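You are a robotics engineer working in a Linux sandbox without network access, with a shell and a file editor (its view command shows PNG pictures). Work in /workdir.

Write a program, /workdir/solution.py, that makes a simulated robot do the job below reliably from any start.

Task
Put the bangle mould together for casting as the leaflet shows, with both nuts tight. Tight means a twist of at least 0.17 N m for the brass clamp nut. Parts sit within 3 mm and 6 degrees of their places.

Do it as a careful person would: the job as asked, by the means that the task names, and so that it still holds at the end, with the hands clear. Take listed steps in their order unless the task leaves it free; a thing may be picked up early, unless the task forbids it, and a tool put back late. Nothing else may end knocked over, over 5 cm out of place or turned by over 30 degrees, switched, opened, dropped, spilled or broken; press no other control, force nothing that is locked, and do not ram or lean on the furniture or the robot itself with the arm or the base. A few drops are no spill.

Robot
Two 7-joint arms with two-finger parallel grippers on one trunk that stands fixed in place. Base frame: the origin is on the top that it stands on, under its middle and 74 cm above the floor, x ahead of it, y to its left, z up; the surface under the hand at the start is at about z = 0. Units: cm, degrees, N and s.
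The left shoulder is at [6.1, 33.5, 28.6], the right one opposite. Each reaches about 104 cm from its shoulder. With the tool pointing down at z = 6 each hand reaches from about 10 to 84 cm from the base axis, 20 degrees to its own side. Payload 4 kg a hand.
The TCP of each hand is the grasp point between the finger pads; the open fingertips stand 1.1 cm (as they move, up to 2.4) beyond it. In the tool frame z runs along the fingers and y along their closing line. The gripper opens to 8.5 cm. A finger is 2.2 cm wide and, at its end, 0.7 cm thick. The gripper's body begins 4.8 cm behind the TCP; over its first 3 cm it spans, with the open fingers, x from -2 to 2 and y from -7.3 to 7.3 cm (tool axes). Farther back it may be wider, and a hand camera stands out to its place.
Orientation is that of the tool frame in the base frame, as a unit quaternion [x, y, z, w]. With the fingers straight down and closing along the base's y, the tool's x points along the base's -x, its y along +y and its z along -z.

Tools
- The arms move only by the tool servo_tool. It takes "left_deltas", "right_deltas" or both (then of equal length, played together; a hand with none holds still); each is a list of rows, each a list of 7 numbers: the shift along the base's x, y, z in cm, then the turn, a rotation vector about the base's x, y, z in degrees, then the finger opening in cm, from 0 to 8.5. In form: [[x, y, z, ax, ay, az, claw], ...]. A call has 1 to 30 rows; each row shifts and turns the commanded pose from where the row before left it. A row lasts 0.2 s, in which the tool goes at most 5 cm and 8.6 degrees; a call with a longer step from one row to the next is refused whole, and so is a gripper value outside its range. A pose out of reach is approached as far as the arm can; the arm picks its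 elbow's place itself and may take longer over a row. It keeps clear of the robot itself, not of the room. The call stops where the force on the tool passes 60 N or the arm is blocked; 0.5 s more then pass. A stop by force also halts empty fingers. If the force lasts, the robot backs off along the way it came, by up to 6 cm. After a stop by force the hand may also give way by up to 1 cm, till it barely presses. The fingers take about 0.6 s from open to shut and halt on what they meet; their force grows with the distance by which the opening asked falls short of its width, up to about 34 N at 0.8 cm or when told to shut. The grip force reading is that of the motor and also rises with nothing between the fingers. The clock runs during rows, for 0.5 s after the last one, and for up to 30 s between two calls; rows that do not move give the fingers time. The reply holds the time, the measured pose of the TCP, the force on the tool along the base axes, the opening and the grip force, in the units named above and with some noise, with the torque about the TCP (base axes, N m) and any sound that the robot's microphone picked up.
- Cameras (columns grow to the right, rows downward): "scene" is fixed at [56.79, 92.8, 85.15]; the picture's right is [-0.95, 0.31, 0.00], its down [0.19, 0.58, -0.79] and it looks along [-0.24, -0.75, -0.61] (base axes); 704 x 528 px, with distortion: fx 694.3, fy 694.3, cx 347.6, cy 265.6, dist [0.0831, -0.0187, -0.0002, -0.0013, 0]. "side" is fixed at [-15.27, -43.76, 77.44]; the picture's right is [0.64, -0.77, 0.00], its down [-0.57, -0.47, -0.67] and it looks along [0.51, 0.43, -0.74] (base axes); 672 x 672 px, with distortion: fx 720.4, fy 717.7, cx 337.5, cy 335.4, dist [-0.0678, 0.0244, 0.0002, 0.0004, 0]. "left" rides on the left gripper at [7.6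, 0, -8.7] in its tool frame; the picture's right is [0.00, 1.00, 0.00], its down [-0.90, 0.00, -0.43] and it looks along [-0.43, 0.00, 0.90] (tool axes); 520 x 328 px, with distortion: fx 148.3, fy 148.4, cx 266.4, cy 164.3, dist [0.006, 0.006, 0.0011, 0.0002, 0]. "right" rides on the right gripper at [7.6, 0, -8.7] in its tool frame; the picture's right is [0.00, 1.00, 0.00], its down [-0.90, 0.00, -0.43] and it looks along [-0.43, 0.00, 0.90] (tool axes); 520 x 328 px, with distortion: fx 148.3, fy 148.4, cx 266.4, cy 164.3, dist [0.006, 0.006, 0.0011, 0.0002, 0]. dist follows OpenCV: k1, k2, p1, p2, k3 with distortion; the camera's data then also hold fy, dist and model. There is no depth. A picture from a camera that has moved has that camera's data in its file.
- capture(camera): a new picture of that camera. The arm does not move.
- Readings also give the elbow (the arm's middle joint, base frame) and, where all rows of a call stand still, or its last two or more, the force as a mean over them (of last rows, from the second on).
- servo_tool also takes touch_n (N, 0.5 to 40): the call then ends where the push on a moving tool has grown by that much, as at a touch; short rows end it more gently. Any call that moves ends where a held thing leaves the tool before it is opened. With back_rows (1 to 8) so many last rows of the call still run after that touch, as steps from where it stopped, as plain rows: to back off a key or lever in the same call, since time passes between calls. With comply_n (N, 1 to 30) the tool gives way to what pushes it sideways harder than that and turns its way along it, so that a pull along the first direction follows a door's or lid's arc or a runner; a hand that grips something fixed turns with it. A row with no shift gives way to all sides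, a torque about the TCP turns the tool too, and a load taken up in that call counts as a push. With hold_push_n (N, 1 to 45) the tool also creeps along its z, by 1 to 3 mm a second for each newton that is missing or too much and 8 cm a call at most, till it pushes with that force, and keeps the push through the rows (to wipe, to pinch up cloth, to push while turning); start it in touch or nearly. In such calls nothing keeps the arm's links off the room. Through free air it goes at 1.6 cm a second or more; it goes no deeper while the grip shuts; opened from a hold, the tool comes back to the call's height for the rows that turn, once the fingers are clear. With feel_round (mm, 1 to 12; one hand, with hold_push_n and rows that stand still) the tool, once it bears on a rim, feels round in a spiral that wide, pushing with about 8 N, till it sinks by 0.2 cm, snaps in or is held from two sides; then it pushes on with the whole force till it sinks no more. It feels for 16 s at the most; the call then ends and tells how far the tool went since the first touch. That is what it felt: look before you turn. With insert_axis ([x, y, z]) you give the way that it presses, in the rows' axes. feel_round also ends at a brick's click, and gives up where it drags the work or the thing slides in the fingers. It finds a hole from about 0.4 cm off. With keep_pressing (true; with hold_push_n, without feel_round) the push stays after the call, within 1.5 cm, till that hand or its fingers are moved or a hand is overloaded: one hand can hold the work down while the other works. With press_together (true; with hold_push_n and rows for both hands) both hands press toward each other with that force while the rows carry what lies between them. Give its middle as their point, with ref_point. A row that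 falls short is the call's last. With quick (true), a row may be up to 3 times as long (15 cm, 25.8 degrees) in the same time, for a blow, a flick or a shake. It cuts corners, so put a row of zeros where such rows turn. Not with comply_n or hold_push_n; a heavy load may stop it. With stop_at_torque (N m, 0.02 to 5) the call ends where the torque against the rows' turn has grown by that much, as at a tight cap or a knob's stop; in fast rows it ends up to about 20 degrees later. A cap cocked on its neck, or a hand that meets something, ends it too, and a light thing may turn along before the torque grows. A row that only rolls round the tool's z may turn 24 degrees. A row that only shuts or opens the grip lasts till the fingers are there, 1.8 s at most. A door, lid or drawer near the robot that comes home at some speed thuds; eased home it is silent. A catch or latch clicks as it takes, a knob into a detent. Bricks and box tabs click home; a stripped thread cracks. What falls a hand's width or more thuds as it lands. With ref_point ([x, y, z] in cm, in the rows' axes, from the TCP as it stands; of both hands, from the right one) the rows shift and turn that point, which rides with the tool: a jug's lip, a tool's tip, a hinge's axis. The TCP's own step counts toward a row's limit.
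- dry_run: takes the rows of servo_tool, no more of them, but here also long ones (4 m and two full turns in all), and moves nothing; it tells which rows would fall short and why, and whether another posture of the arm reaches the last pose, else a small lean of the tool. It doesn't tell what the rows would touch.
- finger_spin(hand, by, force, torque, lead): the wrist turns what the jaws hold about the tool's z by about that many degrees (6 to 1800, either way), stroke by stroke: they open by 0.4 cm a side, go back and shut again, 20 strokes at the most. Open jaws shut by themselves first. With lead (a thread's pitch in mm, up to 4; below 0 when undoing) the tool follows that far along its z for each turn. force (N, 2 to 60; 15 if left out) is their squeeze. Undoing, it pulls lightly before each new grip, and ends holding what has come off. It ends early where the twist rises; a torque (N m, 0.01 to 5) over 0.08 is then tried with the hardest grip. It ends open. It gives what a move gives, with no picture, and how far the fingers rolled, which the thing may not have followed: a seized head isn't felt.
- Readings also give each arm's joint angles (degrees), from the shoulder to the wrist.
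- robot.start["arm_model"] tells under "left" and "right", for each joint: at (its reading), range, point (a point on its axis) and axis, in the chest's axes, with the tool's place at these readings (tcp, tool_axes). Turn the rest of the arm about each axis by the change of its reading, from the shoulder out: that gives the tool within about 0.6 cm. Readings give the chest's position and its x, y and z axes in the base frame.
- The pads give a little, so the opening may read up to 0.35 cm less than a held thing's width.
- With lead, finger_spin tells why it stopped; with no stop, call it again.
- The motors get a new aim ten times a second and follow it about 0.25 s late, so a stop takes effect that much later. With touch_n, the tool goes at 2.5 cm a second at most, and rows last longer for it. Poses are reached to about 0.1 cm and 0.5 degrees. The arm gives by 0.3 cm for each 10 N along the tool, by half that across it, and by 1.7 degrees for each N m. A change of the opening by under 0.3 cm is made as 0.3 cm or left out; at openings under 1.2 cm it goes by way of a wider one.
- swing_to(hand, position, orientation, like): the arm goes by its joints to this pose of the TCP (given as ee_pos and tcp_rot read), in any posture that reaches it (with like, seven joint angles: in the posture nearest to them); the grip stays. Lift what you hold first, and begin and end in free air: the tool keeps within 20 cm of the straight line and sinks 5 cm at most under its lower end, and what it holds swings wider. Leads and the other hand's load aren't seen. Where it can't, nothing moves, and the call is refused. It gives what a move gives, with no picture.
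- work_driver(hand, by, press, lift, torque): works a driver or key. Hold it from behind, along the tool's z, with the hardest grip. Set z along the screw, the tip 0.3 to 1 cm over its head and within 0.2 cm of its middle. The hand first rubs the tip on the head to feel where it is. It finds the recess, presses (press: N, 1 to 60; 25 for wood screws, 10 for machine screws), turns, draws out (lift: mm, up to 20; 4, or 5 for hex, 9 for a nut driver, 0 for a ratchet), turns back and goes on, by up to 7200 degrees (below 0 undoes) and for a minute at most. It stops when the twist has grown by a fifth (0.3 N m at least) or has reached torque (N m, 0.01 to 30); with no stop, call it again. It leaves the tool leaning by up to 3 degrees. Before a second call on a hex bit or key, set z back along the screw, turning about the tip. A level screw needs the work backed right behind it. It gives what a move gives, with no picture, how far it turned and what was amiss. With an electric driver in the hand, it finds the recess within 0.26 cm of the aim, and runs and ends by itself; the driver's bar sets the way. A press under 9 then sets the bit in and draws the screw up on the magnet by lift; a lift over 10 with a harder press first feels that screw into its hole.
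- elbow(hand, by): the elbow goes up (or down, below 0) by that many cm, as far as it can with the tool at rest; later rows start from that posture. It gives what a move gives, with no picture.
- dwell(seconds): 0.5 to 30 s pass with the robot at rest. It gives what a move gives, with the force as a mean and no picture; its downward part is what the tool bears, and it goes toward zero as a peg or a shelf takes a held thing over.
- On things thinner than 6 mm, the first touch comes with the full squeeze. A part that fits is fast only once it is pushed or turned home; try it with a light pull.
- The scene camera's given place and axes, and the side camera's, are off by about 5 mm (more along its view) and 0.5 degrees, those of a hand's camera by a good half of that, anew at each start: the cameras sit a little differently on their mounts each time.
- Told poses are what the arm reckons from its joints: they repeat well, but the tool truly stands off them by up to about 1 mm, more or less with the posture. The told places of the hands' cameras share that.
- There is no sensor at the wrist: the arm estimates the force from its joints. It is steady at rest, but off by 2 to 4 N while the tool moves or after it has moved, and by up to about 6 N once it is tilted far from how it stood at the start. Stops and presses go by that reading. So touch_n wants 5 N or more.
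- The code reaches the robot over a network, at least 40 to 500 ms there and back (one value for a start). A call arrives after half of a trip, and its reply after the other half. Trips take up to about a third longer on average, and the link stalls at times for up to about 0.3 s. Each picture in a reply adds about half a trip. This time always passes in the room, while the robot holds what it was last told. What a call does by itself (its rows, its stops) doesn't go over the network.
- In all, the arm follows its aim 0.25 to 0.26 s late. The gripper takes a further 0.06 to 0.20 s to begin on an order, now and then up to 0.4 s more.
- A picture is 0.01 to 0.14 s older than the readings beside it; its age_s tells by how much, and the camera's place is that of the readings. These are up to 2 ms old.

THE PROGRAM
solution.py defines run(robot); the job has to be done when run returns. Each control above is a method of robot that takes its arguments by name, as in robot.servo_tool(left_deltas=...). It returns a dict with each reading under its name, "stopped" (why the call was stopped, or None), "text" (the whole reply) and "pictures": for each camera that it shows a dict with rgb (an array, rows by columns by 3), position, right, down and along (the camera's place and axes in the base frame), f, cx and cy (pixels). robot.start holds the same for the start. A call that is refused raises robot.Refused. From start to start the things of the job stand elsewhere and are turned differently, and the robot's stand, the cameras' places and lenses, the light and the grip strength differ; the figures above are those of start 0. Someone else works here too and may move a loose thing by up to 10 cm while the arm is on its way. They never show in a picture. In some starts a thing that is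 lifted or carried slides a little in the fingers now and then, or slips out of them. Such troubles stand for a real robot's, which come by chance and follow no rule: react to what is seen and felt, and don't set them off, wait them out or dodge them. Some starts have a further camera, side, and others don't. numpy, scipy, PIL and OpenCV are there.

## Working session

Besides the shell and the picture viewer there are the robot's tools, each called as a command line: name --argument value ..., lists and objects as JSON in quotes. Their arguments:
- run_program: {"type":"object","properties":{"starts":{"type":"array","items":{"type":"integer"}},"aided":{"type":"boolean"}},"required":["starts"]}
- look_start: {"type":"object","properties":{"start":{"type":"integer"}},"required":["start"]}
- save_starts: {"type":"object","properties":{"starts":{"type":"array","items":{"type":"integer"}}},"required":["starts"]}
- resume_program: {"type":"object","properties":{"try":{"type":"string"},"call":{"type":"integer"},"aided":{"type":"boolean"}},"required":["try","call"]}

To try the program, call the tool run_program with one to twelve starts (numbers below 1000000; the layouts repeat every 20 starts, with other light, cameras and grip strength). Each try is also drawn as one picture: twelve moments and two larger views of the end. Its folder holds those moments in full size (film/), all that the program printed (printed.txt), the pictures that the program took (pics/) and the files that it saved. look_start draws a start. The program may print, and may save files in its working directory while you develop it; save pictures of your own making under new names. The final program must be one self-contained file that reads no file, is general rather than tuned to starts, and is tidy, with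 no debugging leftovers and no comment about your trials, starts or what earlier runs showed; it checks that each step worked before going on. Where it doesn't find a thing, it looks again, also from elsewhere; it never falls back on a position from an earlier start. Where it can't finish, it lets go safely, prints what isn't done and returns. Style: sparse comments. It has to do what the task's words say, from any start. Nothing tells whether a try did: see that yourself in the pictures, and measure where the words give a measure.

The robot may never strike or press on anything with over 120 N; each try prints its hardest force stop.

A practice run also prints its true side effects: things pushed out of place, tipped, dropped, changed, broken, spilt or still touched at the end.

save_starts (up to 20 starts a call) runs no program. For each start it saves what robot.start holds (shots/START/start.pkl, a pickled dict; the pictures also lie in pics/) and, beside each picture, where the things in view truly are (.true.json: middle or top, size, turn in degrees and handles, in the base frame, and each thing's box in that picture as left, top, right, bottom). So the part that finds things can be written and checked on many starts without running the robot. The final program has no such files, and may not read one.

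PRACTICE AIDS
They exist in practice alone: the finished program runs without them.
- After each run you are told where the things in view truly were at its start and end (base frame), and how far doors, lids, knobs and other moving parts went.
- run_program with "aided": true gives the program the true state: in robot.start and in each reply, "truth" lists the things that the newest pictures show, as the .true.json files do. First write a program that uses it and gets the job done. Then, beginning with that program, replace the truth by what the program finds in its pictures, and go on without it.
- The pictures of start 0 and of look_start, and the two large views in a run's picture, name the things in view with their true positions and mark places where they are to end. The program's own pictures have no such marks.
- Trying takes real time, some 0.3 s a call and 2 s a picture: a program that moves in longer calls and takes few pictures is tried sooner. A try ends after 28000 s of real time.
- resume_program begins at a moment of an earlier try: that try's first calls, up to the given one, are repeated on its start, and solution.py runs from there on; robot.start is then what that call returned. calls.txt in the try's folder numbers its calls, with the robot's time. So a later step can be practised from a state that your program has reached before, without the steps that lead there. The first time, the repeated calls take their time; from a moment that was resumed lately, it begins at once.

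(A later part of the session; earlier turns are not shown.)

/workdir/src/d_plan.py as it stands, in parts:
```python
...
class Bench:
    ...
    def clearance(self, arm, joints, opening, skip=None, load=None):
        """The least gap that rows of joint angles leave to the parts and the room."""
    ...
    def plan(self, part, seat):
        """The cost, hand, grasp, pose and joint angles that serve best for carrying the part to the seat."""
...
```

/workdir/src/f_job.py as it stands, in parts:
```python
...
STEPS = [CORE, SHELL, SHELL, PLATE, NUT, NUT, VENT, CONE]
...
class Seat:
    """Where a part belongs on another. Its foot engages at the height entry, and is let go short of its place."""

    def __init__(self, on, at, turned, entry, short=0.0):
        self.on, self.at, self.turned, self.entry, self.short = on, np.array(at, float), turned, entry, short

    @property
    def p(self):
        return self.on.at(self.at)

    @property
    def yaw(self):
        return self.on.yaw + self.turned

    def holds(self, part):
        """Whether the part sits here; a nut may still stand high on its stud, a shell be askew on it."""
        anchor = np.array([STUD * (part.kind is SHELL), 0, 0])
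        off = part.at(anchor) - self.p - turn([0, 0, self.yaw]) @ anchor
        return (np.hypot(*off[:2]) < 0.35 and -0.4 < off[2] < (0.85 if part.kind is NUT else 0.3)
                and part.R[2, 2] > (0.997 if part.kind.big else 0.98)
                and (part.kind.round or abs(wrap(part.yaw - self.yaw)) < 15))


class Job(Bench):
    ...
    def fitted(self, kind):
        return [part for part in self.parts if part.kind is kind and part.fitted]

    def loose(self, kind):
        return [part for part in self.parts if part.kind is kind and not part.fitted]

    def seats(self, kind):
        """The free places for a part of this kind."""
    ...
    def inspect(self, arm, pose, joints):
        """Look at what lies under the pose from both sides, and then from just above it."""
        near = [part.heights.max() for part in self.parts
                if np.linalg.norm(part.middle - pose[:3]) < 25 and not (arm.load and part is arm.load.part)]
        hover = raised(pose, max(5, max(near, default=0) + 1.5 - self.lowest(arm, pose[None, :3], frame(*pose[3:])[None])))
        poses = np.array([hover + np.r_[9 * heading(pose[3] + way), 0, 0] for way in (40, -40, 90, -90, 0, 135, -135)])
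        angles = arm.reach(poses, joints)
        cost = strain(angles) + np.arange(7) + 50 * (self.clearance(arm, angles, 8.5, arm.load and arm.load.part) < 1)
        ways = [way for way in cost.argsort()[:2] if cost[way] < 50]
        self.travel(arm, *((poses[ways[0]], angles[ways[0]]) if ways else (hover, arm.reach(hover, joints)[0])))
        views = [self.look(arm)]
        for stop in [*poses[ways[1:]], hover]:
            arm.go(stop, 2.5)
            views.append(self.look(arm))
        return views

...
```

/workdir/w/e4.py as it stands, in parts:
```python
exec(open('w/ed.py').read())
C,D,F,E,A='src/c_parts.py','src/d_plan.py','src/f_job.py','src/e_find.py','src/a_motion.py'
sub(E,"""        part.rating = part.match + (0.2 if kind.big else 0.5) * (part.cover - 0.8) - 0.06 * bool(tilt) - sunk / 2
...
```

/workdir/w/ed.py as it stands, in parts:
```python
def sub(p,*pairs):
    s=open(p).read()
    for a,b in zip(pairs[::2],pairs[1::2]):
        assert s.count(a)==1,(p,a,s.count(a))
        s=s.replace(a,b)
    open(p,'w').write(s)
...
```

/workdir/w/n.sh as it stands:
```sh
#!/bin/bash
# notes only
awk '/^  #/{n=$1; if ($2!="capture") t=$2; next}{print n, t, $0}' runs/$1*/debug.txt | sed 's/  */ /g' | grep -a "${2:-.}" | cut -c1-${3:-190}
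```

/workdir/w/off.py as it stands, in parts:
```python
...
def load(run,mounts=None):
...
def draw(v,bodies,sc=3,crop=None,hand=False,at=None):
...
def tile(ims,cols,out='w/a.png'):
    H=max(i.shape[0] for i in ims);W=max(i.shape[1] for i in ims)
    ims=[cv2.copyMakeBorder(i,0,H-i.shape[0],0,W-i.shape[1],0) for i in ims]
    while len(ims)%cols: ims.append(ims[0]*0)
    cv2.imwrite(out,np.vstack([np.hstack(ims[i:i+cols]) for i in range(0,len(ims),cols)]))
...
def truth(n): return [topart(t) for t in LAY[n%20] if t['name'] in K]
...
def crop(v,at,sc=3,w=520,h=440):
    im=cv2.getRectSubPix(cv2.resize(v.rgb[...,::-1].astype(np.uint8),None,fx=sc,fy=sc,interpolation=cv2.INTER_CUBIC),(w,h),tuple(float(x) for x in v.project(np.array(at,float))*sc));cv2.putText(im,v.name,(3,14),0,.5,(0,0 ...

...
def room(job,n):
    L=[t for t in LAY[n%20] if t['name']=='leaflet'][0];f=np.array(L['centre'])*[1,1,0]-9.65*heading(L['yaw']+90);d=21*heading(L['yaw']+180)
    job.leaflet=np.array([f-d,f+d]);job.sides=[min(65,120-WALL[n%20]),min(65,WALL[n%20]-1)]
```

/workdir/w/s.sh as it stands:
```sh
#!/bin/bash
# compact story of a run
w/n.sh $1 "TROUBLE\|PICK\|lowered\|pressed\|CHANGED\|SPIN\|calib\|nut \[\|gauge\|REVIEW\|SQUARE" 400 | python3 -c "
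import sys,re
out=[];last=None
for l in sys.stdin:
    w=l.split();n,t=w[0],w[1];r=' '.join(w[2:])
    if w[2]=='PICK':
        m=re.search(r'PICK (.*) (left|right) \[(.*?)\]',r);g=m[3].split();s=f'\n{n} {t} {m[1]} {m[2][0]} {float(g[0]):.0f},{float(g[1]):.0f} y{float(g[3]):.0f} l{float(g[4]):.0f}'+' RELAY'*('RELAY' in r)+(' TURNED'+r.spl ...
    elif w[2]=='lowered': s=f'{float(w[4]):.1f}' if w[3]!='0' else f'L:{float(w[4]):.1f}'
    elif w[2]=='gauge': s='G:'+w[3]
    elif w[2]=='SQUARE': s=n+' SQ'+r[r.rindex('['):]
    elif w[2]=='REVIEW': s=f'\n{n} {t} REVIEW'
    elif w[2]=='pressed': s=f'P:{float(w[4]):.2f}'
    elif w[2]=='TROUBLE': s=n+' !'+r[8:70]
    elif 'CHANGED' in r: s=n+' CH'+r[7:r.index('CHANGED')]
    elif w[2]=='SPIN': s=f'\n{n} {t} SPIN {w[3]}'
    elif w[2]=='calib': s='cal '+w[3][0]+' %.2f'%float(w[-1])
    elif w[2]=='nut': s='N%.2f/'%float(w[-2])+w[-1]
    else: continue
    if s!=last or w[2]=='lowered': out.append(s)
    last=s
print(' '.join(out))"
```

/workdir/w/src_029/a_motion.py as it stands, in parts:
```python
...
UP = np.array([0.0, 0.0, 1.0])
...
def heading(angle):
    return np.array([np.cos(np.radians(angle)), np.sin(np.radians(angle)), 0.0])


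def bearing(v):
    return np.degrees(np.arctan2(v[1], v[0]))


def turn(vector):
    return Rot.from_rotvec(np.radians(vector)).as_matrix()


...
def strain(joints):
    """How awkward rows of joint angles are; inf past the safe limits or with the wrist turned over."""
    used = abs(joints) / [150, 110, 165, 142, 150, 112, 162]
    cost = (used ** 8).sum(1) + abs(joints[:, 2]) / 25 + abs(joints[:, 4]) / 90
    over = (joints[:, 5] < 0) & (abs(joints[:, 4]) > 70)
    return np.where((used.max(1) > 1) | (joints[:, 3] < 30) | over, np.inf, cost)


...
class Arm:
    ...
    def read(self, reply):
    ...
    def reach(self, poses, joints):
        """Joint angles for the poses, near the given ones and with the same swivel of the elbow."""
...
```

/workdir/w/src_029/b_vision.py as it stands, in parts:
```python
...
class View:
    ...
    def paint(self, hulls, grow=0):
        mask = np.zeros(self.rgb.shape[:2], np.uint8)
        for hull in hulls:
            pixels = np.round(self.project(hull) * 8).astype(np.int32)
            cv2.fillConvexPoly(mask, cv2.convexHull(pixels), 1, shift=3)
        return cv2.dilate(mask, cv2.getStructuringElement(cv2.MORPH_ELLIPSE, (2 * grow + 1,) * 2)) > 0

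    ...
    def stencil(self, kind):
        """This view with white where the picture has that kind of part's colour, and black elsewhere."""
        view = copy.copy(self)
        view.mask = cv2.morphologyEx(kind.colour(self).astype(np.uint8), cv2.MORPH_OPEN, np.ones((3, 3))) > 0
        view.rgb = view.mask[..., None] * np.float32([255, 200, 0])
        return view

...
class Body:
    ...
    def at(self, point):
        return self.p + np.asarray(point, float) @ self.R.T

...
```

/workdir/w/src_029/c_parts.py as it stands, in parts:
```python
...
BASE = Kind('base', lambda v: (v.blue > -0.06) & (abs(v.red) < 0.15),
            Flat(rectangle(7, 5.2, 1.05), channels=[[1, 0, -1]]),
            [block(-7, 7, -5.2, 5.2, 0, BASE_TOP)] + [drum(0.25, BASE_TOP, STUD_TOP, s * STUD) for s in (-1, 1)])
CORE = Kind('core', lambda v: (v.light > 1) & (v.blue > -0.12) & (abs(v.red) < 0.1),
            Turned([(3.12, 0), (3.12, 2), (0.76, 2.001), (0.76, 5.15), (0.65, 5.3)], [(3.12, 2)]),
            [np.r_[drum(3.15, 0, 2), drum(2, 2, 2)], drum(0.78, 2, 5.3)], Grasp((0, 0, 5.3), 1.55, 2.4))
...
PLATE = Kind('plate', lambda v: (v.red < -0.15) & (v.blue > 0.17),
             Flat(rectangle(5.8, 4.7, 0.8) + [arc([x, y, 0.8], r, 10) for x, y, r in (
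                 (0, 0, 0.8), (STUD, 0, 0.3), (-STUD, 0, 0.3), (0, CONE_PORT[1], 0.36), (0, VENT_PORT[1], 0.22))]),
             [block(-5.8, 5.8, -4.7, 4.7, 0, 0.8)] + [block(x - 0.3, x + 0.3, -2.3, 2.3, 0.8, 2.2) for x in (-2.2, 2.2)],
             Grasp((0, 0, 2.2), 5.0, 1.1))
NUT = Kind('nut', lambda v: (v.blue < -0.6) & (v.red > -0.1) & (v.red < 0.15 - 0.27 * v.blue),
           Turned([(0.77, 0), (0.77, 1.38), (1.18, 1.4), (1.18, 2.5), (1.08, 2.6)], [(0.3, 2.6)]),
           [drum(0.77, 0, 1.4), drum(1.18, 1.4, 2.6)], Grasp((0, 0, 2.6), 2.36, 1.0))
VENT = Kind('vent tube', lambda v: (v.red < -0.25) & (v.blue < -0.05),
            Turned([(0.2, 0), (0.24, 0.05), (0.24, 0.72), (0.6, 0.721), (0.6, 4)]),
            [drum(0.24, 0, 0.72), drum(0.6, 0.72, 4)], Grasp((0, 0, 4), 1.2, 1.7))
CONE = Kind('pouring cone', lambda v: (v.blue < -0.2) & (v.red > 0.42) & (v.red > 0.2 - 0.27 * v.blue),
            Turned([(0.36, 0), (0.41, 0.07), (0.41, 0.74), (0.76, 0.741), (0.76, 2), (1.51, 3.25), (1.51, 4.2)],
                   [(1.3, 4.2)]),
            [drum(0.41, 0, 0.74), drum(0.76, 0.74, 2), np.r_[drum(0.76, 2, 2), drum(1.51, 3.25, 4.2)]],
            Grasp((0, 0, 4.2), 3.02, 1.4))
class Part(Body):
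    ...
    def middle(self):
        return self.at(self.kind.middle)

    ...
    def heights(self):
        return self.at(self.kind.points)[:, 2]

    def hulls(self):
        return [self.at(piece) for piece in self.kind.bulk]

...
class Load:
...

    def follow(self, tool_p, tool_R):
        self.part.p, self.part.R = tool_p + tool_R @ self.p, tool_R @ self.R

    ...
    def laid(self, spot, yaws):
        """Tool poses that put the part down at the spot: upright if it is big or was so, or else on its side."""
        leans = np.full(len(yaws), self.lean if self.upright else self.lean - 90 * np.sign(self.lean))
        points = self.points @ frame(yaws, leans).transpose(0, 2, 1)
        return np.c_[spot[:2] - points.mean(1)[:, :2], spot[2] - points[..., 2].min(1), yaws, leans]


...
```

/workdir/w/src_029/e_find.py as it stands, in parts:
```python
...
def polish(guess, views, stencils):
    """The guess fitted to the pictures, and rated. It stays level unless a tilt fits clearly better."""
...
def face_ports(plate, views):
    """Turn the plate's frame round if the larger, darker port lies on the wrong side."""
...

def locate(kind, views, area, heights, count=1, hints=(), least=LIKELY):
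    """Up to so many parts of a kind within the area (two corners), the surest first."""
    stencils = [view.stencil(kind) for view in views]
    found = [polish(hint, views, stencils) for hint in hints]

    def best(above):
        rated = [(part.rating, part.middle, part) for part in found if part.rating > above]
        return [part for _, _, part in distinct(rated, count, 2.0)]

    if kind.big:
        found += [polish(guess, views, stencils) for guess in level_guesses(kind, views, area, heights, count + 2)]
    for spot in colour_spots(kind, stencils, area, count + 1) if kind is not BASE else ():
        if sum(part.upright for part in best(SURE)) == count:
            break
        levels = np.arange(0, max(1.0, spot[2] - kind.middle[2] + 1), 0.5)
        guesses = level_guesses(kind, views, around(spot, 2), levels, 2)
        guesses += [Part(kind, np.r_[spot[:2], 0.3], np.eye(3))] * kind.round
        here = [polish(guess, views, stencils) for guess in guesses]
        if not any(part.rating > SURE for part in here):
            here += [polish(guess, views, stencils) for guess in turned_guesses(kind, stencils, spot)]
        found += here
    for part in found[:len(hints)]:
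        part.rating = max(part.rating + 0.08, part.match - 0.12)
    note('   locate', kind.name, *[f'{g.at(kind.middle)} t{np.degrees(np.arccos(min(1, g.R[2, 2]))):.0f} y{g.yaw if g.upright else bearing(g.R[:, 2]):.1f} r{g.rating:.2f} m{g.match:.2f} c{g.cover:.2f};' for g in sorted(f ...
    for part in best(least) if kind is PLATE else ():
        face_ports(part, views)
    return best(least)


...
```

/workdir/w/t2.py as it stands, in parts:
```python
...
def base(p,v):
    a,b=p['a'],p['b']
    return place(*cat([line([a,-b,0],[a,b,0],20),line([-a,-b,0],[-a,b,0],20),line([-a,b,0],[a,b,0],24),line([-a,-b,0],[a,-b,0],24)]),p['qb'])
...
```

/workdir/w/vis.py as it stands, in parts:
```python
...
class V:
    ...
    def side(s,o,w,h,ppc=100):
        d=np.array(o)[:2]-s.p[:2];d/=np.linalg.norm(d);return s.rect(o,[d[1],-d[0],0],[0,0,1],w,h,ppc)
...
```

View /workdir/w/a.png

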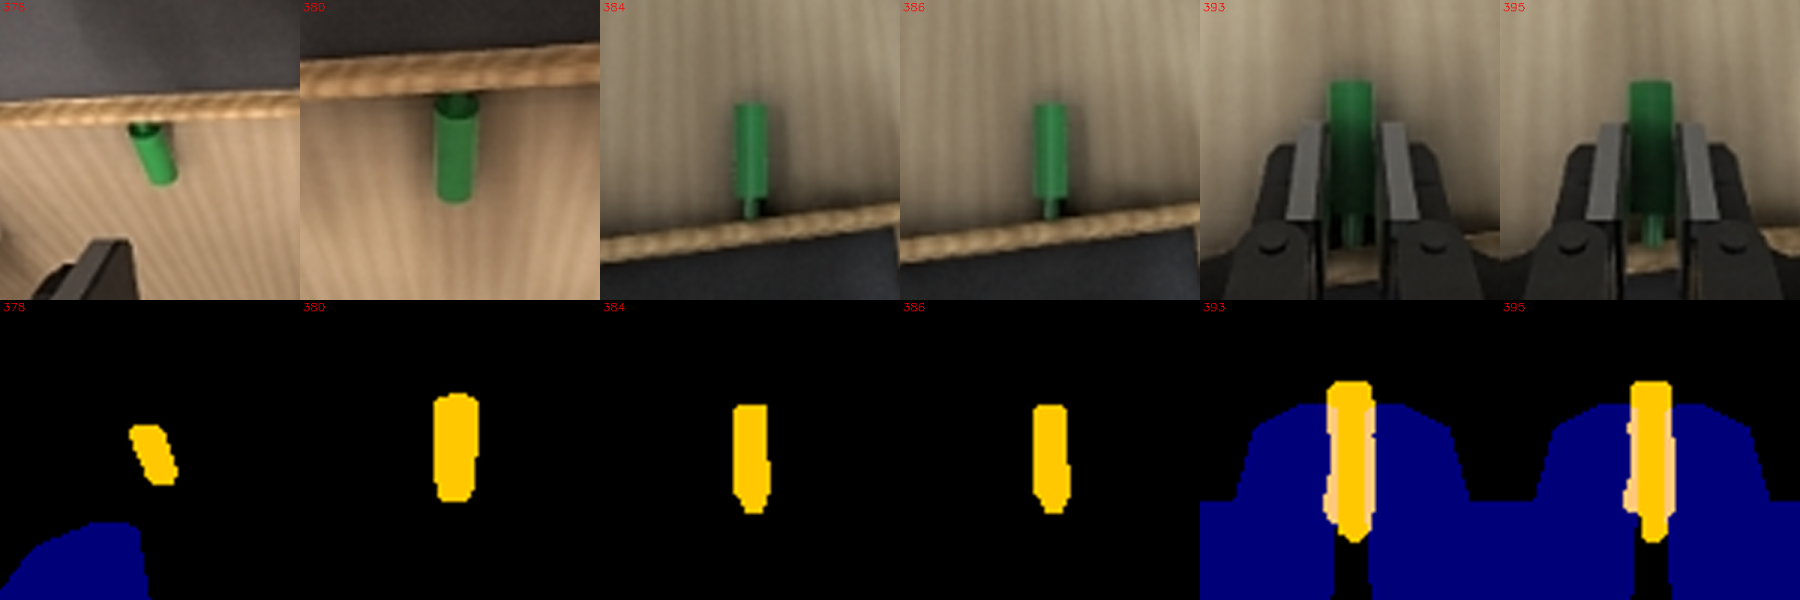

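```bash
cd /workdir; cat > w/t63.py <<'EOF'
exec(open('w/off.py').read())
arms,V,log=load('038_start91')
ims=[]
for cs in ((378,380),(384,386)):
    views=[V[c] for c in cs];st=[v.stencil(VENT) for v in views]
    for ax in (84,-96):
      for y in (-28.9,-28.2):
        R=turn(90*heading(ax+90));g=Part(VENT,np.array([20.1,y,.6])-R@VENT.middle,R)
        q=polish(g,views,st);print(cs,ax,y,q.middle,bearing(q.R[:,2]).round(),q.R[2,2].round(2),'r%.2f m%.2f c%.2f'%(q.rating,q.match,q.cover))
        ims.append(draw(views[1],[q],7,360))
tile(ims,4)
EOF
python w/t63.py
```

```text
(378, 380) 84 -28.9 [ 20.156 -28.827   0.517] 83.0 0.0 r0.69 m0.67 c0.83
(378, 380) 84 -28.2 [ 20.174 -28.796   0.551] 84.0 0.03 r0.65 m0.70 c0.83
(378, 380) -96 -28.9 [ 20.226 -28.244   0.646] -98.0 -0.16 r0.64 m0.67 c0.87
(378, 380) -96 -28.2 [ 20.247 -28.138   0.682] -97.0 -0.14 r0.62 m0.64 c0.88
(384, 386) 84 -28.9 [ 20.063 -28.834   0.081] 84.0 0.0 r0.71 m0.81 c0.80
(384, 386) 84 -28.2 [ 20.15  -28.124   0.96 ] 86.0 0.0 r0.67 m0.69 c0.76
(384, 386) -96 -28.9 [ 20.08  -28.693  -0.306] -94.0 0.0 r0.39 m0.74 c0.70
(384, 386) -96 -28.2 [ 20.196 -27.908   1.022] -96.0 0.0 r0.82 m0.78 c0.87
```

View /workdir/w/a.png

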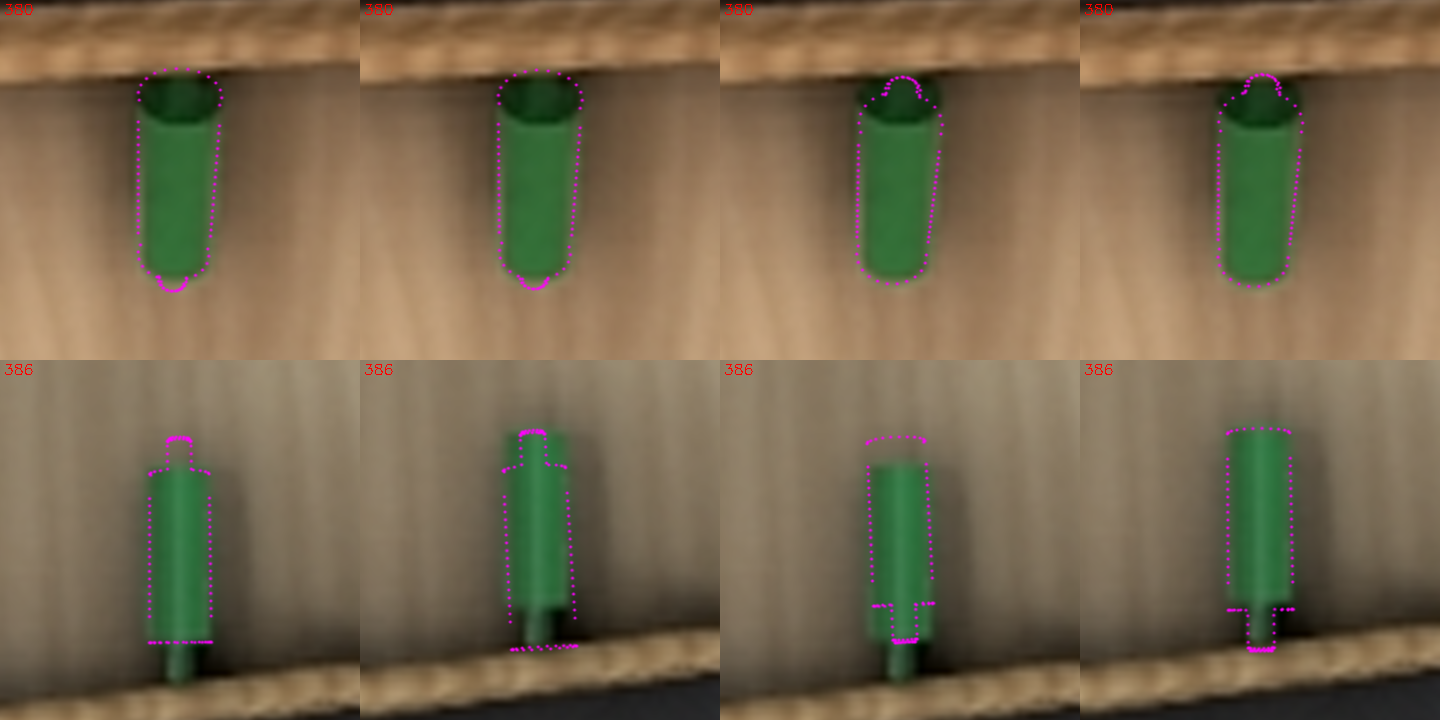

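```bash
cd /workdir; cat > w/t64.py <<'EOF'
exec(open('w/off.py').read());import re
def shown(part,views):
    out=[]
    for view in views:
        m=view.paint(part.hulls()[:1])&~view.paint(part.hulls()[1:],1)&view.clear
        out.append((int(VENT.colour(view)[m].sum()),int(m.sum())))
    return np.array(out)
for d in sorted(glob.glob('runs/0[23]*_start*')):
    if not os.path.exists(d+'/debug.txt') or not os.path.exists(d+'/log.pkl'): continue
    L=open(d+'/debug.txt').read().split('\n');hits=[];caps=[]
    for l in L:
        m=re.match(r'  #(\d+) capture',l)
        if m: caps.append(int(m[1]))
        if l.startswith(('PICK','SURVEY','TROUBLE')): caps=[]
        m=re.match(r'   locate vent tube \[(.*?)\] t(\d+) y(\S+) r(\S+)',l)
        if m and 60<int(m[2])<120 and caps: hits.append((caps[-3:] if len(caps)<5 else caps[:6],np.array(m[1].split(),float),int(m[2]),float(m[3]),m[4]))
    if not hits or not any(l.startswith('calib') for l in L): continue
    try: arms,V,log=load(d[5:])
    except Exception as e: print(d,e);continue
    for cs,mid,t,ax,r in hits[:5]:
        R=turn(t*heading(ax+90));v=Part(VENT,mid-R@VENT.middle,R);o=Part(VENT,v.at(4.72*UP),v.R@turn([180,0,0]))
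        views=[V[c] for c in cs]
        a,b=shown(v,views),shown(o,views)
        print(d[5:],cs[-1],len(cs),mid,ax,r,'own',a.sum(0),'other',b.sum(0),'FLIP' if (b.sum(0)-a.sum(0))@[1,-.4]>0 else '',flush=True)
EOF
python w/t64.py 2>&1 | cut -c1-150
```

```text
020_start51 16 6 [ 20.37 -27.91   0.71] -98.9 0.62 own [ 0 10] other [ 0 13] 
020_start51 334 2 [ 20.36 -28.17   0.62] -98.9 0.86 own [ 5 13] other [0 1] 
020_start51 354 2 [28.3  25.8   0.44] -120.4 0.87 own [26 30] other [ 0 45] 
020_start51 364 2 [28.25 25.67  0.7 ] -120.7 0.93 own [23 24] other [ 0 41] 
025_start43 46 6 [ 32.44 -22.     1.18] 1.1 0.53 own [33 58] other [ 6 72] 
025_start43 83 3 [ 32.39 -22.04   1.03] 0.5 0.90 own [64 65] other [ 3 73] 
025_start43 95 3 [ 32.42 -22.01   1.1 ] 0.4 0.89 own [128 150] other [  1 153] 
025_start43 107 3 [ 32.4  -21.98   1.03] 0.0 0.92 own [48 49] other [ 5 40] 
025_start54 84 6 [ 35.24 -12.2    1.34] 103.5 0.78 own [27 28] other [ 0 27] 
026_start43 16 6 [ 32.39 -21.98   1.  ] 0.1 0.62 own [36 62] other [ 8 78] 
026_start43 60 3 [ 32.37 -22.03   1.12] 0.2 0.90 own [89 95] other [  0 288] 
027_start53 105 6 [ 27.26 -18.61   1.38] 91.6 0.74 own [28 37] other [ 0 31] 
027_start53 142 3 [ 27.2  -18.63   1.39] 91.6 0.81 own [212 222] other [ 0 49] 
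027_start53 154 3 [ 27.21 -18.66   1.38] 91.7 0.94 own [67 67] other [ 0 58] 
027_start53 181 3 [ 26.19 -16.05   0.5 ] 19.8 0.83 own [178 199] other [  0 156] 
027_start53 189 3 [ 26.13 -15.94   0.52] 19.7 0.84 own [ 73 106] other [  0 278] 
029_start63 16 6 [ 32.43 -21.91   0.85] 0.2 0.57 own [32 60] other [ 3 76] 
029_start63 306 3 [ 32.43 -21.94   1.05] 0.2 0.93 own [32 32] other [ 0 49] 
029_start71 47 6 [ 20.39 -27.85   0.72] -95.9 0.80 own [ 0 17] other [ 0 21] 
029_start71 402 3 [ 20.29 -27.96   0.59] -96.9 0.89 own [47 84] other [ 0 47] 
029_start71 414 3 [ 20.29 -27.99   0.61] -96.7 0.82 own [308 430] other [  0 154] 
029_start71 426 3 [ 20.24 -27.99   0.56] -95.9 0.93 own [100 109] other [  0 250] 
029_start71 447 3 [ 29.7  -15.25   1.14] 59.7 0.93 own [42 42] other [ 0 29] 
036_start71 16 6 [ 20.56 -27.81   1.02] -99.8 0.69 own [0 9] other [0 8] FLIP
037_start51 16 6 [ 20.4  -27.9    0.67] -98.6 0.60 own [ 0 13] other [0 7] FLIP
038_start83 16 6 [ 32.34 -21.97   1.09] -0.6 0.64 own [28 62] other [ 4 75] 
038_start83 323 3 [ 32.32 -21.96   1.05] 0.3 0.86 own [33 35] other [ 0 41] 
038_start91 47 6 [ 20.53 -27.81   1.32] -94.4 0.72 own [ 1 19] other [ 0 20] 
038_start91 380 2 [ 20.15 -28.83   0.52] 83.3 0.69 own [0 3] other [ 0 18] 
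038_start91 386 2 [ 20.07 -28.83   0.16] 84.0 0.84 own [ 0 40] other [28 40] FLIP
038_start91 462 3 [25.25 24.99  1.05] 128.5 0.75 own [29 35] other [ 0 46] 
038_start91 468 3 [25.28 25.03  1.09] 129.5 0.88 own [ 96 101] other [ 0 49] 
```

```bash
cd /workdir; cp -r src w/src_038; cat w/ed.py; cat > w/e1.py <<'EOF'
exec(open('w/ed.py').read())
sub('src/e_find.py','''def locate(kind,''','''def face_spigot(vent, views, hints):
    """Turn a lying tube end for end if its spigot shows at the other end; where it is hidden, the hints decide."""
    def shown(part):
        spigot, body = part.hulls()
        pixels = [VENT.colour(view) & view.paint([spigot]) & ~view.paint([body], 1) & view.clear for view in views]
        return np.sum(pixels) + sum(2 * hint.R[:, 2] @ part.R[:, 2] for hint in hints)

    other = Part(VENT, vent.at(4.72 * UP), vent.R @ turn([180, 0, 0]))
    note('   spigot', shown(vent), shown(other))
    if abs(vent.R[2, 2]) < 0.5 and shown(other) > shown(vent) + 3:
        vent.p, vent.R = other.p, other.R


def locate(kind,''')
sub('src/e_find.py','''    for part in best(least) if kind is PLATE else ():
        face_ports(part, views)
    return best(least)
''','''    parts = best(least)
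    if parts and kind is PLATE:
        face_ports(parts[0], views)
    if parts and kind is VENT:
        face_spigot(parts[0], views, hints)
    return parts
''')
sub('src/f_job.py','''        poses = np.array([hover + np.r_[9 * heading(pose[3] + way), 0, 0] for way in (40, -40, 90, -90, 0, 135, -135)])
        angles = arm.reach(poses, joints)
        cost = strain(angles) + np.arange(7) + 50 * (self.clearance(arm, angles, 8.5, arm.load and arm.load.part) < 1)
''','''        poses = np.array([hover + np.r_[9 * heading(pose[3] + way), by, 0]
                          for by in (0, 25, -25) for way in (40, -40, 90, -90, 0, 135, -135)])
        angles = arm.reach(poses, joints)
        cost = strain(angles) + np.arange(21) + 50 * (self.clearance(arm, angles, 8.5, arm.load and arm.load.part) < 1)
''')
sub('src/c_parts.py','''        """Tool poses that put the part down at the spot: upright if it is big or was so, or else on its side."""
        leans = np.full(len(yaws), self.lean if self.upright else self.lean - 90 * np.sign(self.lean))
''','''        """Tool poses that put the part down at the spot: upright if it is big or was so, or else on its side if it can be."""
        quarters = 0 if self.upright else 2 if self.headlong else 1
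        leans = np.full(len(yaws), self.lean - 90 * quarters * np.sign(self.lean))
''')
sub('src/c_parts.py','''    def follow(self, tool_p''','''    @property
    def headlong(self):
        return abs(self.lean) > 152

    def follow(self, tool_p''')
EOF
python w/e1.py; cat > w/t65.py <<'EOF'
# parts dropped right beside the mould: t65.py seed count
exec(open('w/off.py').read())
def note(*a): pass
log=pickle.load(open('runs/017_start42/log.pkl','rb'));rob=types.SimpleNamespace(start=log[0][2])
def sample(rng):
    while 1:
        n=int(rng.integers(20));job=Job(rob);job.parts=truth(n)
        for p in job.parts:
            if p.kind is BASE: p.p[2]=0
        room(job,n);step=rng.integers(4,8)
        for kind in STEPS[:step]:
            part=job.loose(kind)[0];seat=job.seats(kind)[0]
            if kind.big or kind is CORE: job.vacated.append(np.r_[part.middle[:2],.5])
            part.p,part.R,part.fitted=seat.p,turn([0,0,seat.yaw]),True
        kind=STEPS[step];part=job.loose(kind)[0];base=job.fitted(BASE)[0]
        u=rng.random();tilt=180 if u<.2 else 0 if (u<.3 and kind is NUT) else 76 if kind is CONE else 80 if kind is NUT else 90
        part.R=turn([0,0,rng.uniform(0,360)])@turn([0,tilt,0]);top=rng.random()<.25
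        c=base.p+(rng.uniform(2,4.5) if top else rng.uniform(5,10))*heading(rng.uniform(0,360))
        part.p=part.p+c-part.middle;part.p[2]+=4*top-part.heights.min()
        P=part.at(kind.points);O=np.concatenate([o.at(o.kind.points) for o in job.parts if o is not part]);L=(P-base.p)@base.R
        if top:
            if (abs(L[:,0])>5.8).any() or (abs(L[:,1])>4.7).any() or ((abs(abs(L[:,0])-2.2)<.35)&(abs(L[:,1])<2.35)).any() or np.linalg.norm((P[:,None]-O[O[:,2]>4.1])[...,:2],axis=2).min()<.3 or np.hypot(*L[:,:2].T).min()<.8: continue
        else:
            gap=np.maximum(abs(L[:,0])-7,abs(L[:,1])-5.2).min()
            if not 0<gap<.8 or np.hypot(*P[:,:2].T).min()<9: continue
            fx,fy,_=job.leaflet.T
            if (np.interp(P[:,1],fy,fx)-P[:,0]<0.5).any(): continue
            if any(np.linalg.norm((o.middle-part.middle)[:2])<3.5 for o in job.parts if not o.fitted and o is not part): continue
        return n,job,part,top
if __name__=='__main__':
    rng=np.random.default_rng(int(sys.argv[1]));bad=0;N=int(sys.argv[2])
    for i in range(N):
        n,job,part,top=sample(rng);t=time.time()
        if len(sys.argv)>3 and i not in map(int,sys.argv[3].split(',')): continue
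        r=job.plan(part,None)
        ok=np.isfinite(r[0]) or any(np.isfinite(job.plan(part,s)[0]) for s in job.seats(part.kind))
        b=job.fitted(BASE)[0];bad+=not ok
        if not ok or len(sys.argv)>3 or r[2].turned: print(i,n,part.kind.name,'TOP'*top,part.middle.round(1),'rel',((part.middle-b.p)@b.R).round(1),'ax',(part.R[:,2]@b.R).round(1),*((r[0].round(1),r[1].side,r[2].turned,r[3][3:]) if np.isfinite(r[0]) else ('NONE',)*(not ok)),flush=True)
    print(bad,'of',N)
EOF
(python w/t65.py 1 40 > w/o1.txt &  python w/t65.py 2 40 > w/o2.txt; wait); cat w/o1.txt w/o2.txt
```

```text
def sub(p,*pairs):
    s=open(p).read()
    for a,b in zip(pairs[::2],pairs[1::2]):
        assert s.count(a)==1,(p,a,s.count(a))
        s=s.replace(a,b)
    open(p,'w').write(s)
def between(p,a,b,new):
    s=open(p).read();assert s.count(a)==1,(a,s.count(a));i=s.index(a);j=s.index(b,i+1) if b else len(s)
    open(p,'w').write(s[:i]+new+s[j:])
1 8 vent tube  [ 40.9 -10.6   2.1] rel [-8.   0.5  2.1] ax [ 0.  0. -1.] NONE
3 0 vent tube TOP [32.4  3.6  6.1] rel [-0.3 -2.6  6.1] ax [-0. -0. -1.] NONE
4 18 vent tube  [25.7 10.3  0.6] rel [-4.6  6.1  0.6] ax [-1.  0.  0.] 17.9 left -50 [236.202   0.   ]
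5 10 nut  [14.1 -0.2  1.1] rel [-3.4  6.9  1.1] ax [-0.   1.   0.2] 18.7 left -20 [-185.596   10.   ]
6 5 pouring cone  [34.5  8.7  1.2] rel [-6.4  7.3  1.2] ax [1.  0.1 0.2] 17.4 left -50 [11.772  0.   ]
9 10 pouring cone  [15.  -3.6  1.9] rel [-6.8  6.8  1.9] ax [-0. -0. -1.] NONE
10 8 nut  [ 30.8 -12.8   1.1] rel [0.1 6.9 1.1] ax [1.  0.1 0.2] NONE
11 1 pouring cone  [35.6 -5.2  1.2] rel [ 8.4 -5.   1.2] ax [0.1 1.  0.2] 16.4 right 50 [328.358   0.   ]
12 7 vent tube  [38.9  7.6  0.6] rel [ 8.5 -3.7  0.6] ax [0.7 0.8 0. ] 14.2 left -50 [102.346   0.   ]
16 16 vent tube  [28.   4.8  0.6] rel [0.2 7.7 0.6] ax [-0.5 -0.9  0. ] 16.3 left 35 [138.452   0.   ]
17 4 pouring cone  [34.9  9.3  1.2] rel [1.6 7.3 1.2] ax [1.  0.1 0.2] NONE
20 12 nut  [15.1 10.9  1.1] rel [ 8.9 -1.3  1.1] ax [-0.3 -0.9  0.2] NONE
23 5 vent tube  [19.8 10.8  0.6] rel [-0.2 -6.2  0.6] ax [1.  0.1 0. ] NONE
25 0 pouring cone  [41.9  0.7  1.2] rel [-1.1  7.3  1.2] ax [-1.  -0.1  0.2] NONE
26 12 pouring cone  [16.4 15.3  1.2] rel [ 8.  -5.8  1.2] ax [0.9 0.4 0.2] 17.1 right -35 [-13.599   0.   ]
28 6 nut  [41.2  1.6  1.1] rel [ 8.2 -4.7  1.1] ax [0.4 0.9 0.2] 21.4 left 50 [122.072  15.   ]
31 12 vent tube  [31.2 14.6  0.6] rel [-6.8 -6.4  0.6] ax [1. 0. 0.] 17.8 left 50 [406.329   0.   ]
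34 6 vent tube  [24.4  3.4  0.6] rel [-8.4 -1.4  0.6] ax [0.2 1.  0. ] NONE
36 15 pouring cone  [30.2  2.6  1.2] rel [-8.3 -3.8  1.2] ax [-0.2  0.9  0.2] 27.7 left 50 [-14.17 -30.  ]
38 17 pouring cone  [24.6 18.1  1.2] rel [-7.7 -5.3  1.2] ax [ 0.5 -0.8  0.2] 17.9 left -50 [-202.216    5.   ]
39 16 nut  [27.5  3.8  1.1] rel [-0.9  7.3  1.1] ax [-0.4 -0.9  0.2] 22.9 right 20 [-53.035  30.   ]
9 of 40
0 8 nut  [36.2  0.   1.1] rel [ 0.8 -7.   1.1] ax [0.5 0.8 0.2] 22.5 right 35 [-111.858   35.   ]
1 2 vent tube  [30.5 -0.7  0.6] rel [-8.4 -4.7  0.6] ax [ 0.5 -0.8  0. ] 16.7 right -50 [145.124   0.   ]
2 15 vent tube TOP [21.8  0.2  6.1] rel [ 0.4 -3.1  6.1] ax [-0. -0. -1.] NONE
3 19 vent tube TOP [21.4  1.9  4.6] rel [0.8 3.  4.6] ax [-0.8 -0.6  0. ] 21.0 left 50 [73.049  5.   ]
4 17 pouring cone  [21.9  4.2  1.2] rel [ 6.3 -7.6  1.2] ax [0.9 0.3 0.2] 13.7 left -50 [55.282  0.   ]
6 17 nut  [29.1  1.8  1.1] rel [ 8.5 -0.3  1.1] ax [ 0.4 -0.9  0.2] 21.4 left 50 [74.778 15.   ]
7 16 vent tube  [39.2  5.6  0.6] rel [8.9 0.5 0.6] ax [-0.7  0.8  0. ] 24.2 left 50 [405.346 -25.   ]
9 0 vent tube  [30.3 10.7  0.6] rel [-6.3 -7.1  0.6] ax [0.8 0.6 0. ] 15.5 left 35 [144.136   0.   ]
11 9 vent tube  [31.1  6.5  0.6] rel [-5.2  7.5  0.6] ax [-0.4 -0.9  0. ] 15.9 right 35 [276.103   0.   ]
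12 1 vent tube TOP [29.4 -5.5  4.6] rel [ 2.4 -3.4  4.6] ax [ 1. -0.  0.] 32.0 right -50 [-35.544 -55.   ]
16 2 vent tube TOP [30.9  5.1  4.6] rel [-2.7 -3.4  4.6] ax [-1.   0.2  0. ] NONE
17 12 nut  [23.5 15.7  1.1] rel [ 1.  -6.8  1.1] ax [1.  0.3 0.2] NONE
18 18 nut  [28.9  3.9  1.1] rel [2.6 7.2 1.1] ax [ 0.3 -0.9  0.2] 17.6 left -20 [13.167  5.   ]
19 3 nut  [34.1 -9.6  1.1] rel [-3.7  6.8  1.1] ax [-1.  -0.   0.2] 23.6 right -50 [85.75 20.  ]
24 9 vent tube  [18.7 18.4  0.6] rel [ 8.7 -2.5  0.6] ax [0.6 0.8 0. ] 21.5 right -50 [-2.029  0.   ]
26 5 pouring cone  [15.2  6.7  1.2] rel [ 5.7 -7.8  1.2] ax [-0.4  0.9  0.2] 15.3 left -20 [154.022   0.   ]
30 19 vent tube  [15.1  7.8  2.1] rel [ 8.3 -1.   2.1] ax [ 0. -0. -1.] NONE
34 15 vent tube  [ 23.4 -10.9   0.6] rel [1.  8.1 0.6] ax [-0.4 -0.9  0. ] 15.6 right 20 [277.427   0.   ]
35 6 vent tube  [40.6  2.8  0.6] rel [ 7.7 -3.4  0.6] ax [ 0.1 -1.   0. ] 14.4 left 50 [148.879   0.   ]
39 14 nut TOP [33.4  4.8  5.1] rel [ 0.4 -3.1  5.1] ax [-0.9  0.3  0.2] 25.6 left -50 [-124.711   45.   ]
4 of 40
```

```bash
cd /workdir; grep -h "^   gauge" runs/0[23]*/debug.txt | awk '{printf "%.1f\n",$2}' | sort -n | uniq -c | tr '\n' ';'; echo; grep -c "gauge -0.9" runs/0[23]*/debug.txt | grep -v ":0"; w/s.sh 038_start83 | tail -4 | cut -c1-700
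```

```text
      4 -0.9;      1 -0.2;      4 -0.1;     51 -0.0;     35 0.0;      5 0.1;      1 0.9;
runs/038_start91/debug.txt:4
#353 1113.7 pouring cone r 32,-17 y180 l0 #368 !the right arm: stopped in row 3 (right hand): the held thing l 
#384 1176.9 pouring cone r 36,-16 y6 l-40 G:0.02 L:0.7 0.7 0.7 0.7 0.7 0.7 0.7 0.7 0.7 0.7 0.7 0.6 0.7 0.6 0.7 0.6 0.6 0.6 0.6 0.5 0.6 0.5 0.5 0.5 #490 CH [-0.12 -0. -0.17] -0.0 0.48  G:0.94 L:0.0 #504 !the pouring cone is not where it was 
#518 1422.8 pouring cone l 40,1 y43 l-20 G:-0.0 L:-0.0 
#555 1507.5 REVIEW
```

```bash
cd /workdir; sed -n '/#384 /,/#420 /p' runs/038_start83/debug.txt | cut -c1-190 | grep -v route | head -52; grep -A4 "#48[4-9] capture\|#490 capture" runs/038_start83/debug.txt | grep -v "^  #" | cut -c1-160
cat > w/t66.py <<'EOF'
exec(open('w/off.py').read())
arms,V,log=load('038_start83')
cs=[c for c in V if 385<c<510];print(cs)
ims=[]
for c in cs:
    v=V[c];at=v.tool_p+v.tool_R@[0,0,2.5]
    ims.append(crop(v,at,4,400,400))
tile(ims[:15],5)
im=cv2.imread('w/a.png');cv2.imwrite('w/a.png',cv2.resize(im,None,fx=.8,fy=.8,interpolation=cv2.INTER_AREA))
EOF
python w/t66.py
```

```text
  #384 capture {'camera': 'right'}
   track plate [-0.02 -0.03  0.  ] -0.15 m0.82 s0.67
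   locate pouring cone [ 34.3  -16.68   1.78] t76 y5.8 r0.75 m0.72 c0.87; [ 35.21 -17.26   1.47] t76 y112.2 r0.27 m0.34 c0.67;
PICK pouring cone right [ 36.29 -16.48   3.5    5.76 -40.  ] [  5.87  58.89 -25.    87.3    8.06  75.59 154.09]  
  #385 1192.6 swing_to r {'position': [35.383109616359846, -7.528099746691499, 11.392177478452343]} [35.4, -7.55, 11.37] F [-0.4, -1.3, 1.1] T [0.33, -0.06, -0.23] w 5.26 0.0 J [14, 54, -27,
  #386 capture {'camera': 'right'}
  #387 1195.9 servo_tool r  [37.18, -25.44, 11.38] F [0.2, -0.7, -0.2] T [0.21, 0.14, -0.27] w 8.53 0.1 J [-4, 49, -24, 90, 10, 84, 162]
  #388 capture {'camera': 'right'}
  #389 1198.4 servo_tool r  [36.28, -16.46, 11.36] F [-0.2, -3.1, -0.9] T [0.63, 0.04, -0.43] w 8.53 0.0 J [5, 51, -26, 86, 5, 84, 154]
  #390 capture {'camera': 'right'}
   locate pouring cone [ 34.34 -16.63   1.69] t76 y5.9 r1.03 m0.89 c0.92; [ 34.34 -16.63   1.69] t76 y5.9 r1.03 m0.89 c0.92;
  #391 1205.0 servo_tool r  [36.3, -16.41, 11.35] F [-0.1, -3.1, -0.9] T [0.5, 0.05, -0.46] w 4.28 0.0 J [6, 51, -26, 86, 5, 84, 154]
  #392 1206.3 servo_tool r  [36.3, -16.41, 11.35] F [-0.1, -3.0, -0.9] T [0.5, 0.07, -0.46] w 4.28 0.0 J [6, 51, -26, 86, 5, 84, 154]
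  #393 1210.2 servo_tool r {'touch_n': 7} [36.32, -16.41, 4.41] F [2.9, 0.0, 2.0] T [0.18, 0.31, -0.16] w 4.28 0.1 J [6, 58, -25, 87, 8, 77, 154]
  #394 1212.5 servo_tool r {'touch_n': 7} [36.38, -16.39, 3.59] F [1.3, -1.1, 1.4] T [0.25, 0.22, -0.31] w 4.28 0.1 J [7, 59, -24, 87, 7, 76, 155] stopped in row 6 (right hand): the force on
  #395 1213.8 servo_tool r  [36.39, -16.38, 3.68] F [0.9, -1.0, -0.4] T [0.19, 0.31, -0.3] w 4.28 0.2 J [7, 58, -24, 87, 7, 76, 155]
  #396 1215.7 servo_tool r  [36.4, -16.37, 3.71] F [0.5, -1.1, 0.5] T [0.29, 0.28, -0.39] w 2.99 18.3 J [7, 58, -24, 87, 7, 76, 155]
  #397 capture {'camera': 'right'}
   in hand [-0.07  0.    0.11] 0.0 0.94  [0.94 0.97]
  #398 1218.0 servo_tool r  [36.36, -16.42, 6.17] F [0.2, -0.7, -2.7] T [0.27, 0.48, -0.17] w 2.99 18.7 J [6, 56, -25, 87, 6, 78, 155]
  #399 capture {'camera': 'right'}
   in hand [ 0.01  0.   -0.03] 0.0 0.93  [0.93 0.94]
  #400 1220.3 servo_tool r  [36.42, -16.42, 10.02] F [0.8, -0.6, -1.2] T [0.19, 0.17, -0.07] w 2.99 19.1 J [5, 52, -26, 86, 6, 83, 154]
  #401 1229.7 swing_to r {'position': [39.168644794658654, -7.784300440367876, 13.558022587341444]} [39.11, -7.83, 13.55] F [1.4, 0.6, -0.6] T [0.05, 0.33, -0.22] w 2.99 18.4 J [40, 51, 0, 7
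  #402 capture {'camera': 'right'}
   in hand [-0.05  0.   -0.05] -0.0 0.75  [0.75 0.86]
  #403 1232.4 servo_tool r  [30.93, 0.44, 13.51] F [0.2, -2.3, 0.6] T [0.37, 0.11, -0.31] w 2.99 18.7 J [50, 52, -2, 70, -2, 94, -6]
  #404 capture {'camera': 'right'}
   in hand [-0.07 -0.   -0.06] -0.0 0.66  [0.66 0.87]
  #405 1235.0 servo_tool r  [39.97, 1.18, 13.55] F [0.7, -1.5, -0.2] T [0.28, 0.29, -0.24] w 2.99 18.2 J [45, 61, -1, 49, 1, 106, 0]
  #406 capture {'camera': 'right'}
   in hand [-0.05  0.   -0.04] -0.0 0.68  [0.68 0.82]
   track plate [-0.    0.02  0.  ] 0.16 m0.60 s0.61
PLACE pouring cone [ 39.95   1.18   8.06 225.    35.95] [ 45.02  64.54   0.    51.06  -0.   100.36  -0.02]
  #407 1237.5 servo_tool r  [38.71, 2.44, 10.78] F [1.2, -1.9, -0.3] T [0.23, 0.39, -0.25] w 2.99 18.6 J [46, 63, -1, 50, 0, 103, -2]
  #408 1241.2 servo_tool r {'touch_n': 7} [38.76, 2.44, 8.81] F [0.1, -0.9, 1.5] T [0.16, 0.07, -0.16] w 2.99 18.4 J [46, 64, -1, 51, 0, 101, -2] stopped in row 14 (right hand): the force on
   gauge 0.02
  #409 1242.7 servo_tool r  [38.74, 2.45, 10.81] F [0.4, -0.9, 0.2] T [0.12, 0.25, -0.16] w 2.99 18.6 J [46, 63, -2, 50, 0, 103, -2]
  #410 1244.3 servo_tool r  [39.95, 1.22, 9.63] F [0.3, 0.7, 1.7] T [0.18, 0.03, -0.09] w 2.99 18.4 J [45, 63, -1, 50, 1, 102, -1]
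  #411 1245.6 servo_tool r  [39.95, 1.23, 9.64] F [0.4, 0.7, 1.7] T [0.18, 0.04, -0.09] w 2.99 18.4 J [45, 63, -1, 50, 1, 102, -1]
  #412 1248.2 servo_tool r {'touch_n': 7} [39.91, 1.26, 8.78] F [1.3, -0.7, 2.0] T [0.16, 0.33, -0.34] w 2.99 18.6 J [45, 64, -1, 51, 1, 101, -1] stopped in row 8 (right hand): the force on 
   lowered 0 0.7 [0. 0. 0.] 0.0
  #413 1249.4 servo_tool r  [39.9, 1.24, 9.1] F [0.9, -0.2, 0.7] T [0.22, 0.24, -0.16] w 2.99 18.8 J [45, 64, -1, 51, 1, 101, -1]
  #414 1250.7 servo_tool r  [39.81, 1.26, 9.09] F [1.2, -0.5, 0.6] T [0.3, 0.38, -0.23] w 2.99 18.3 J [45, 64, -1, 51, 1, 101, -1]
  #415 1252.6 servo_tool r {'touch_n': 7} [39.83, 1.28, 8.8] F [0.0, 0.6, 1.8] T [0.06, 0.18, 0.01] w 2.99 18.9 J [45, 64, -1, 51, 1, 101, -1] stopped in row 5 (right hand): the force on the
   lowered 1 0.72 [-0.06  0.05  0.  ] -0.0
  #416 1253.9 servo_tool r  [39.83, 1.23, 9.13] F [0.9, 0.7, -0.5] T [-0.02, 0.35, -0.28] w 2.99 18.2 J [45, 64, -1, 51, 1, 101, -1]
  #417 1255.2 servo_tool r  [39.91, 1.14, 9.11] F [1.0, 0.8, -0.3] T [-0.14, 0.27, -0.1] w 2.99 18.7 J [45, 64, -1, 51, 1, 101, -1]
  #418 1257.0 servo_tool r {'touch_n': 7} [39.94, 1.1, 8.81] F [1.2, 0.2, 1.8] T [0.08, 0.31, -0.15] w 2.99 18.6 J [45, 64, -1, 51, 1, 101, -1] stopped in row 5 (right hand): the force on th
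   lowered 2 0.73 [ 0.01 -0.11  0.  ] 0.0
  #419 1258.2 servo_tool r  [39.94, 1.1, 9.09] F [1.8, -0.3, -1.2] T [0.11, 0.52, -0.29] w 2.99 18.7 J [45, 64, -1, 51, 1, 101, -1]
  #420 1259.5 servo_tool r  [39.94, 1.3, 9.08] F [1.4, -1.9, -1.0] T [0.32, 0.44, -0.47] w 2.99 18.9 J [45, 64, -1, 50, 1, 102, -1]
   in hand [-0.02  0.   -0.02] -0.0 0.30  [0.3  0.33 0.27 0.43 0.35 0.42]
   in hand [-0.06 -0.   -0.08] 0.0 0.29  [0.29 0.29 0.24 0.24 0.3  0.31]
   in hand [-0.12 -0.   -0.17] -0.0 0.48 CHANGED [0.48 0.47 0.32 0.33 0.38 0.44]
   track plate [0.01 0.02 0.  ] -0.02 m0.63 s0.62
PLACE pouring cone [ 39.95   1.21   8.08 225.    35.95] [ 45.04  64.54   0.    51.    -0.02 100.42  -0.04]
[386, 388, 390, 397, 399, 402, 404, 406, 486, 488, 490, 500, 502, 504, 507, 509]
```

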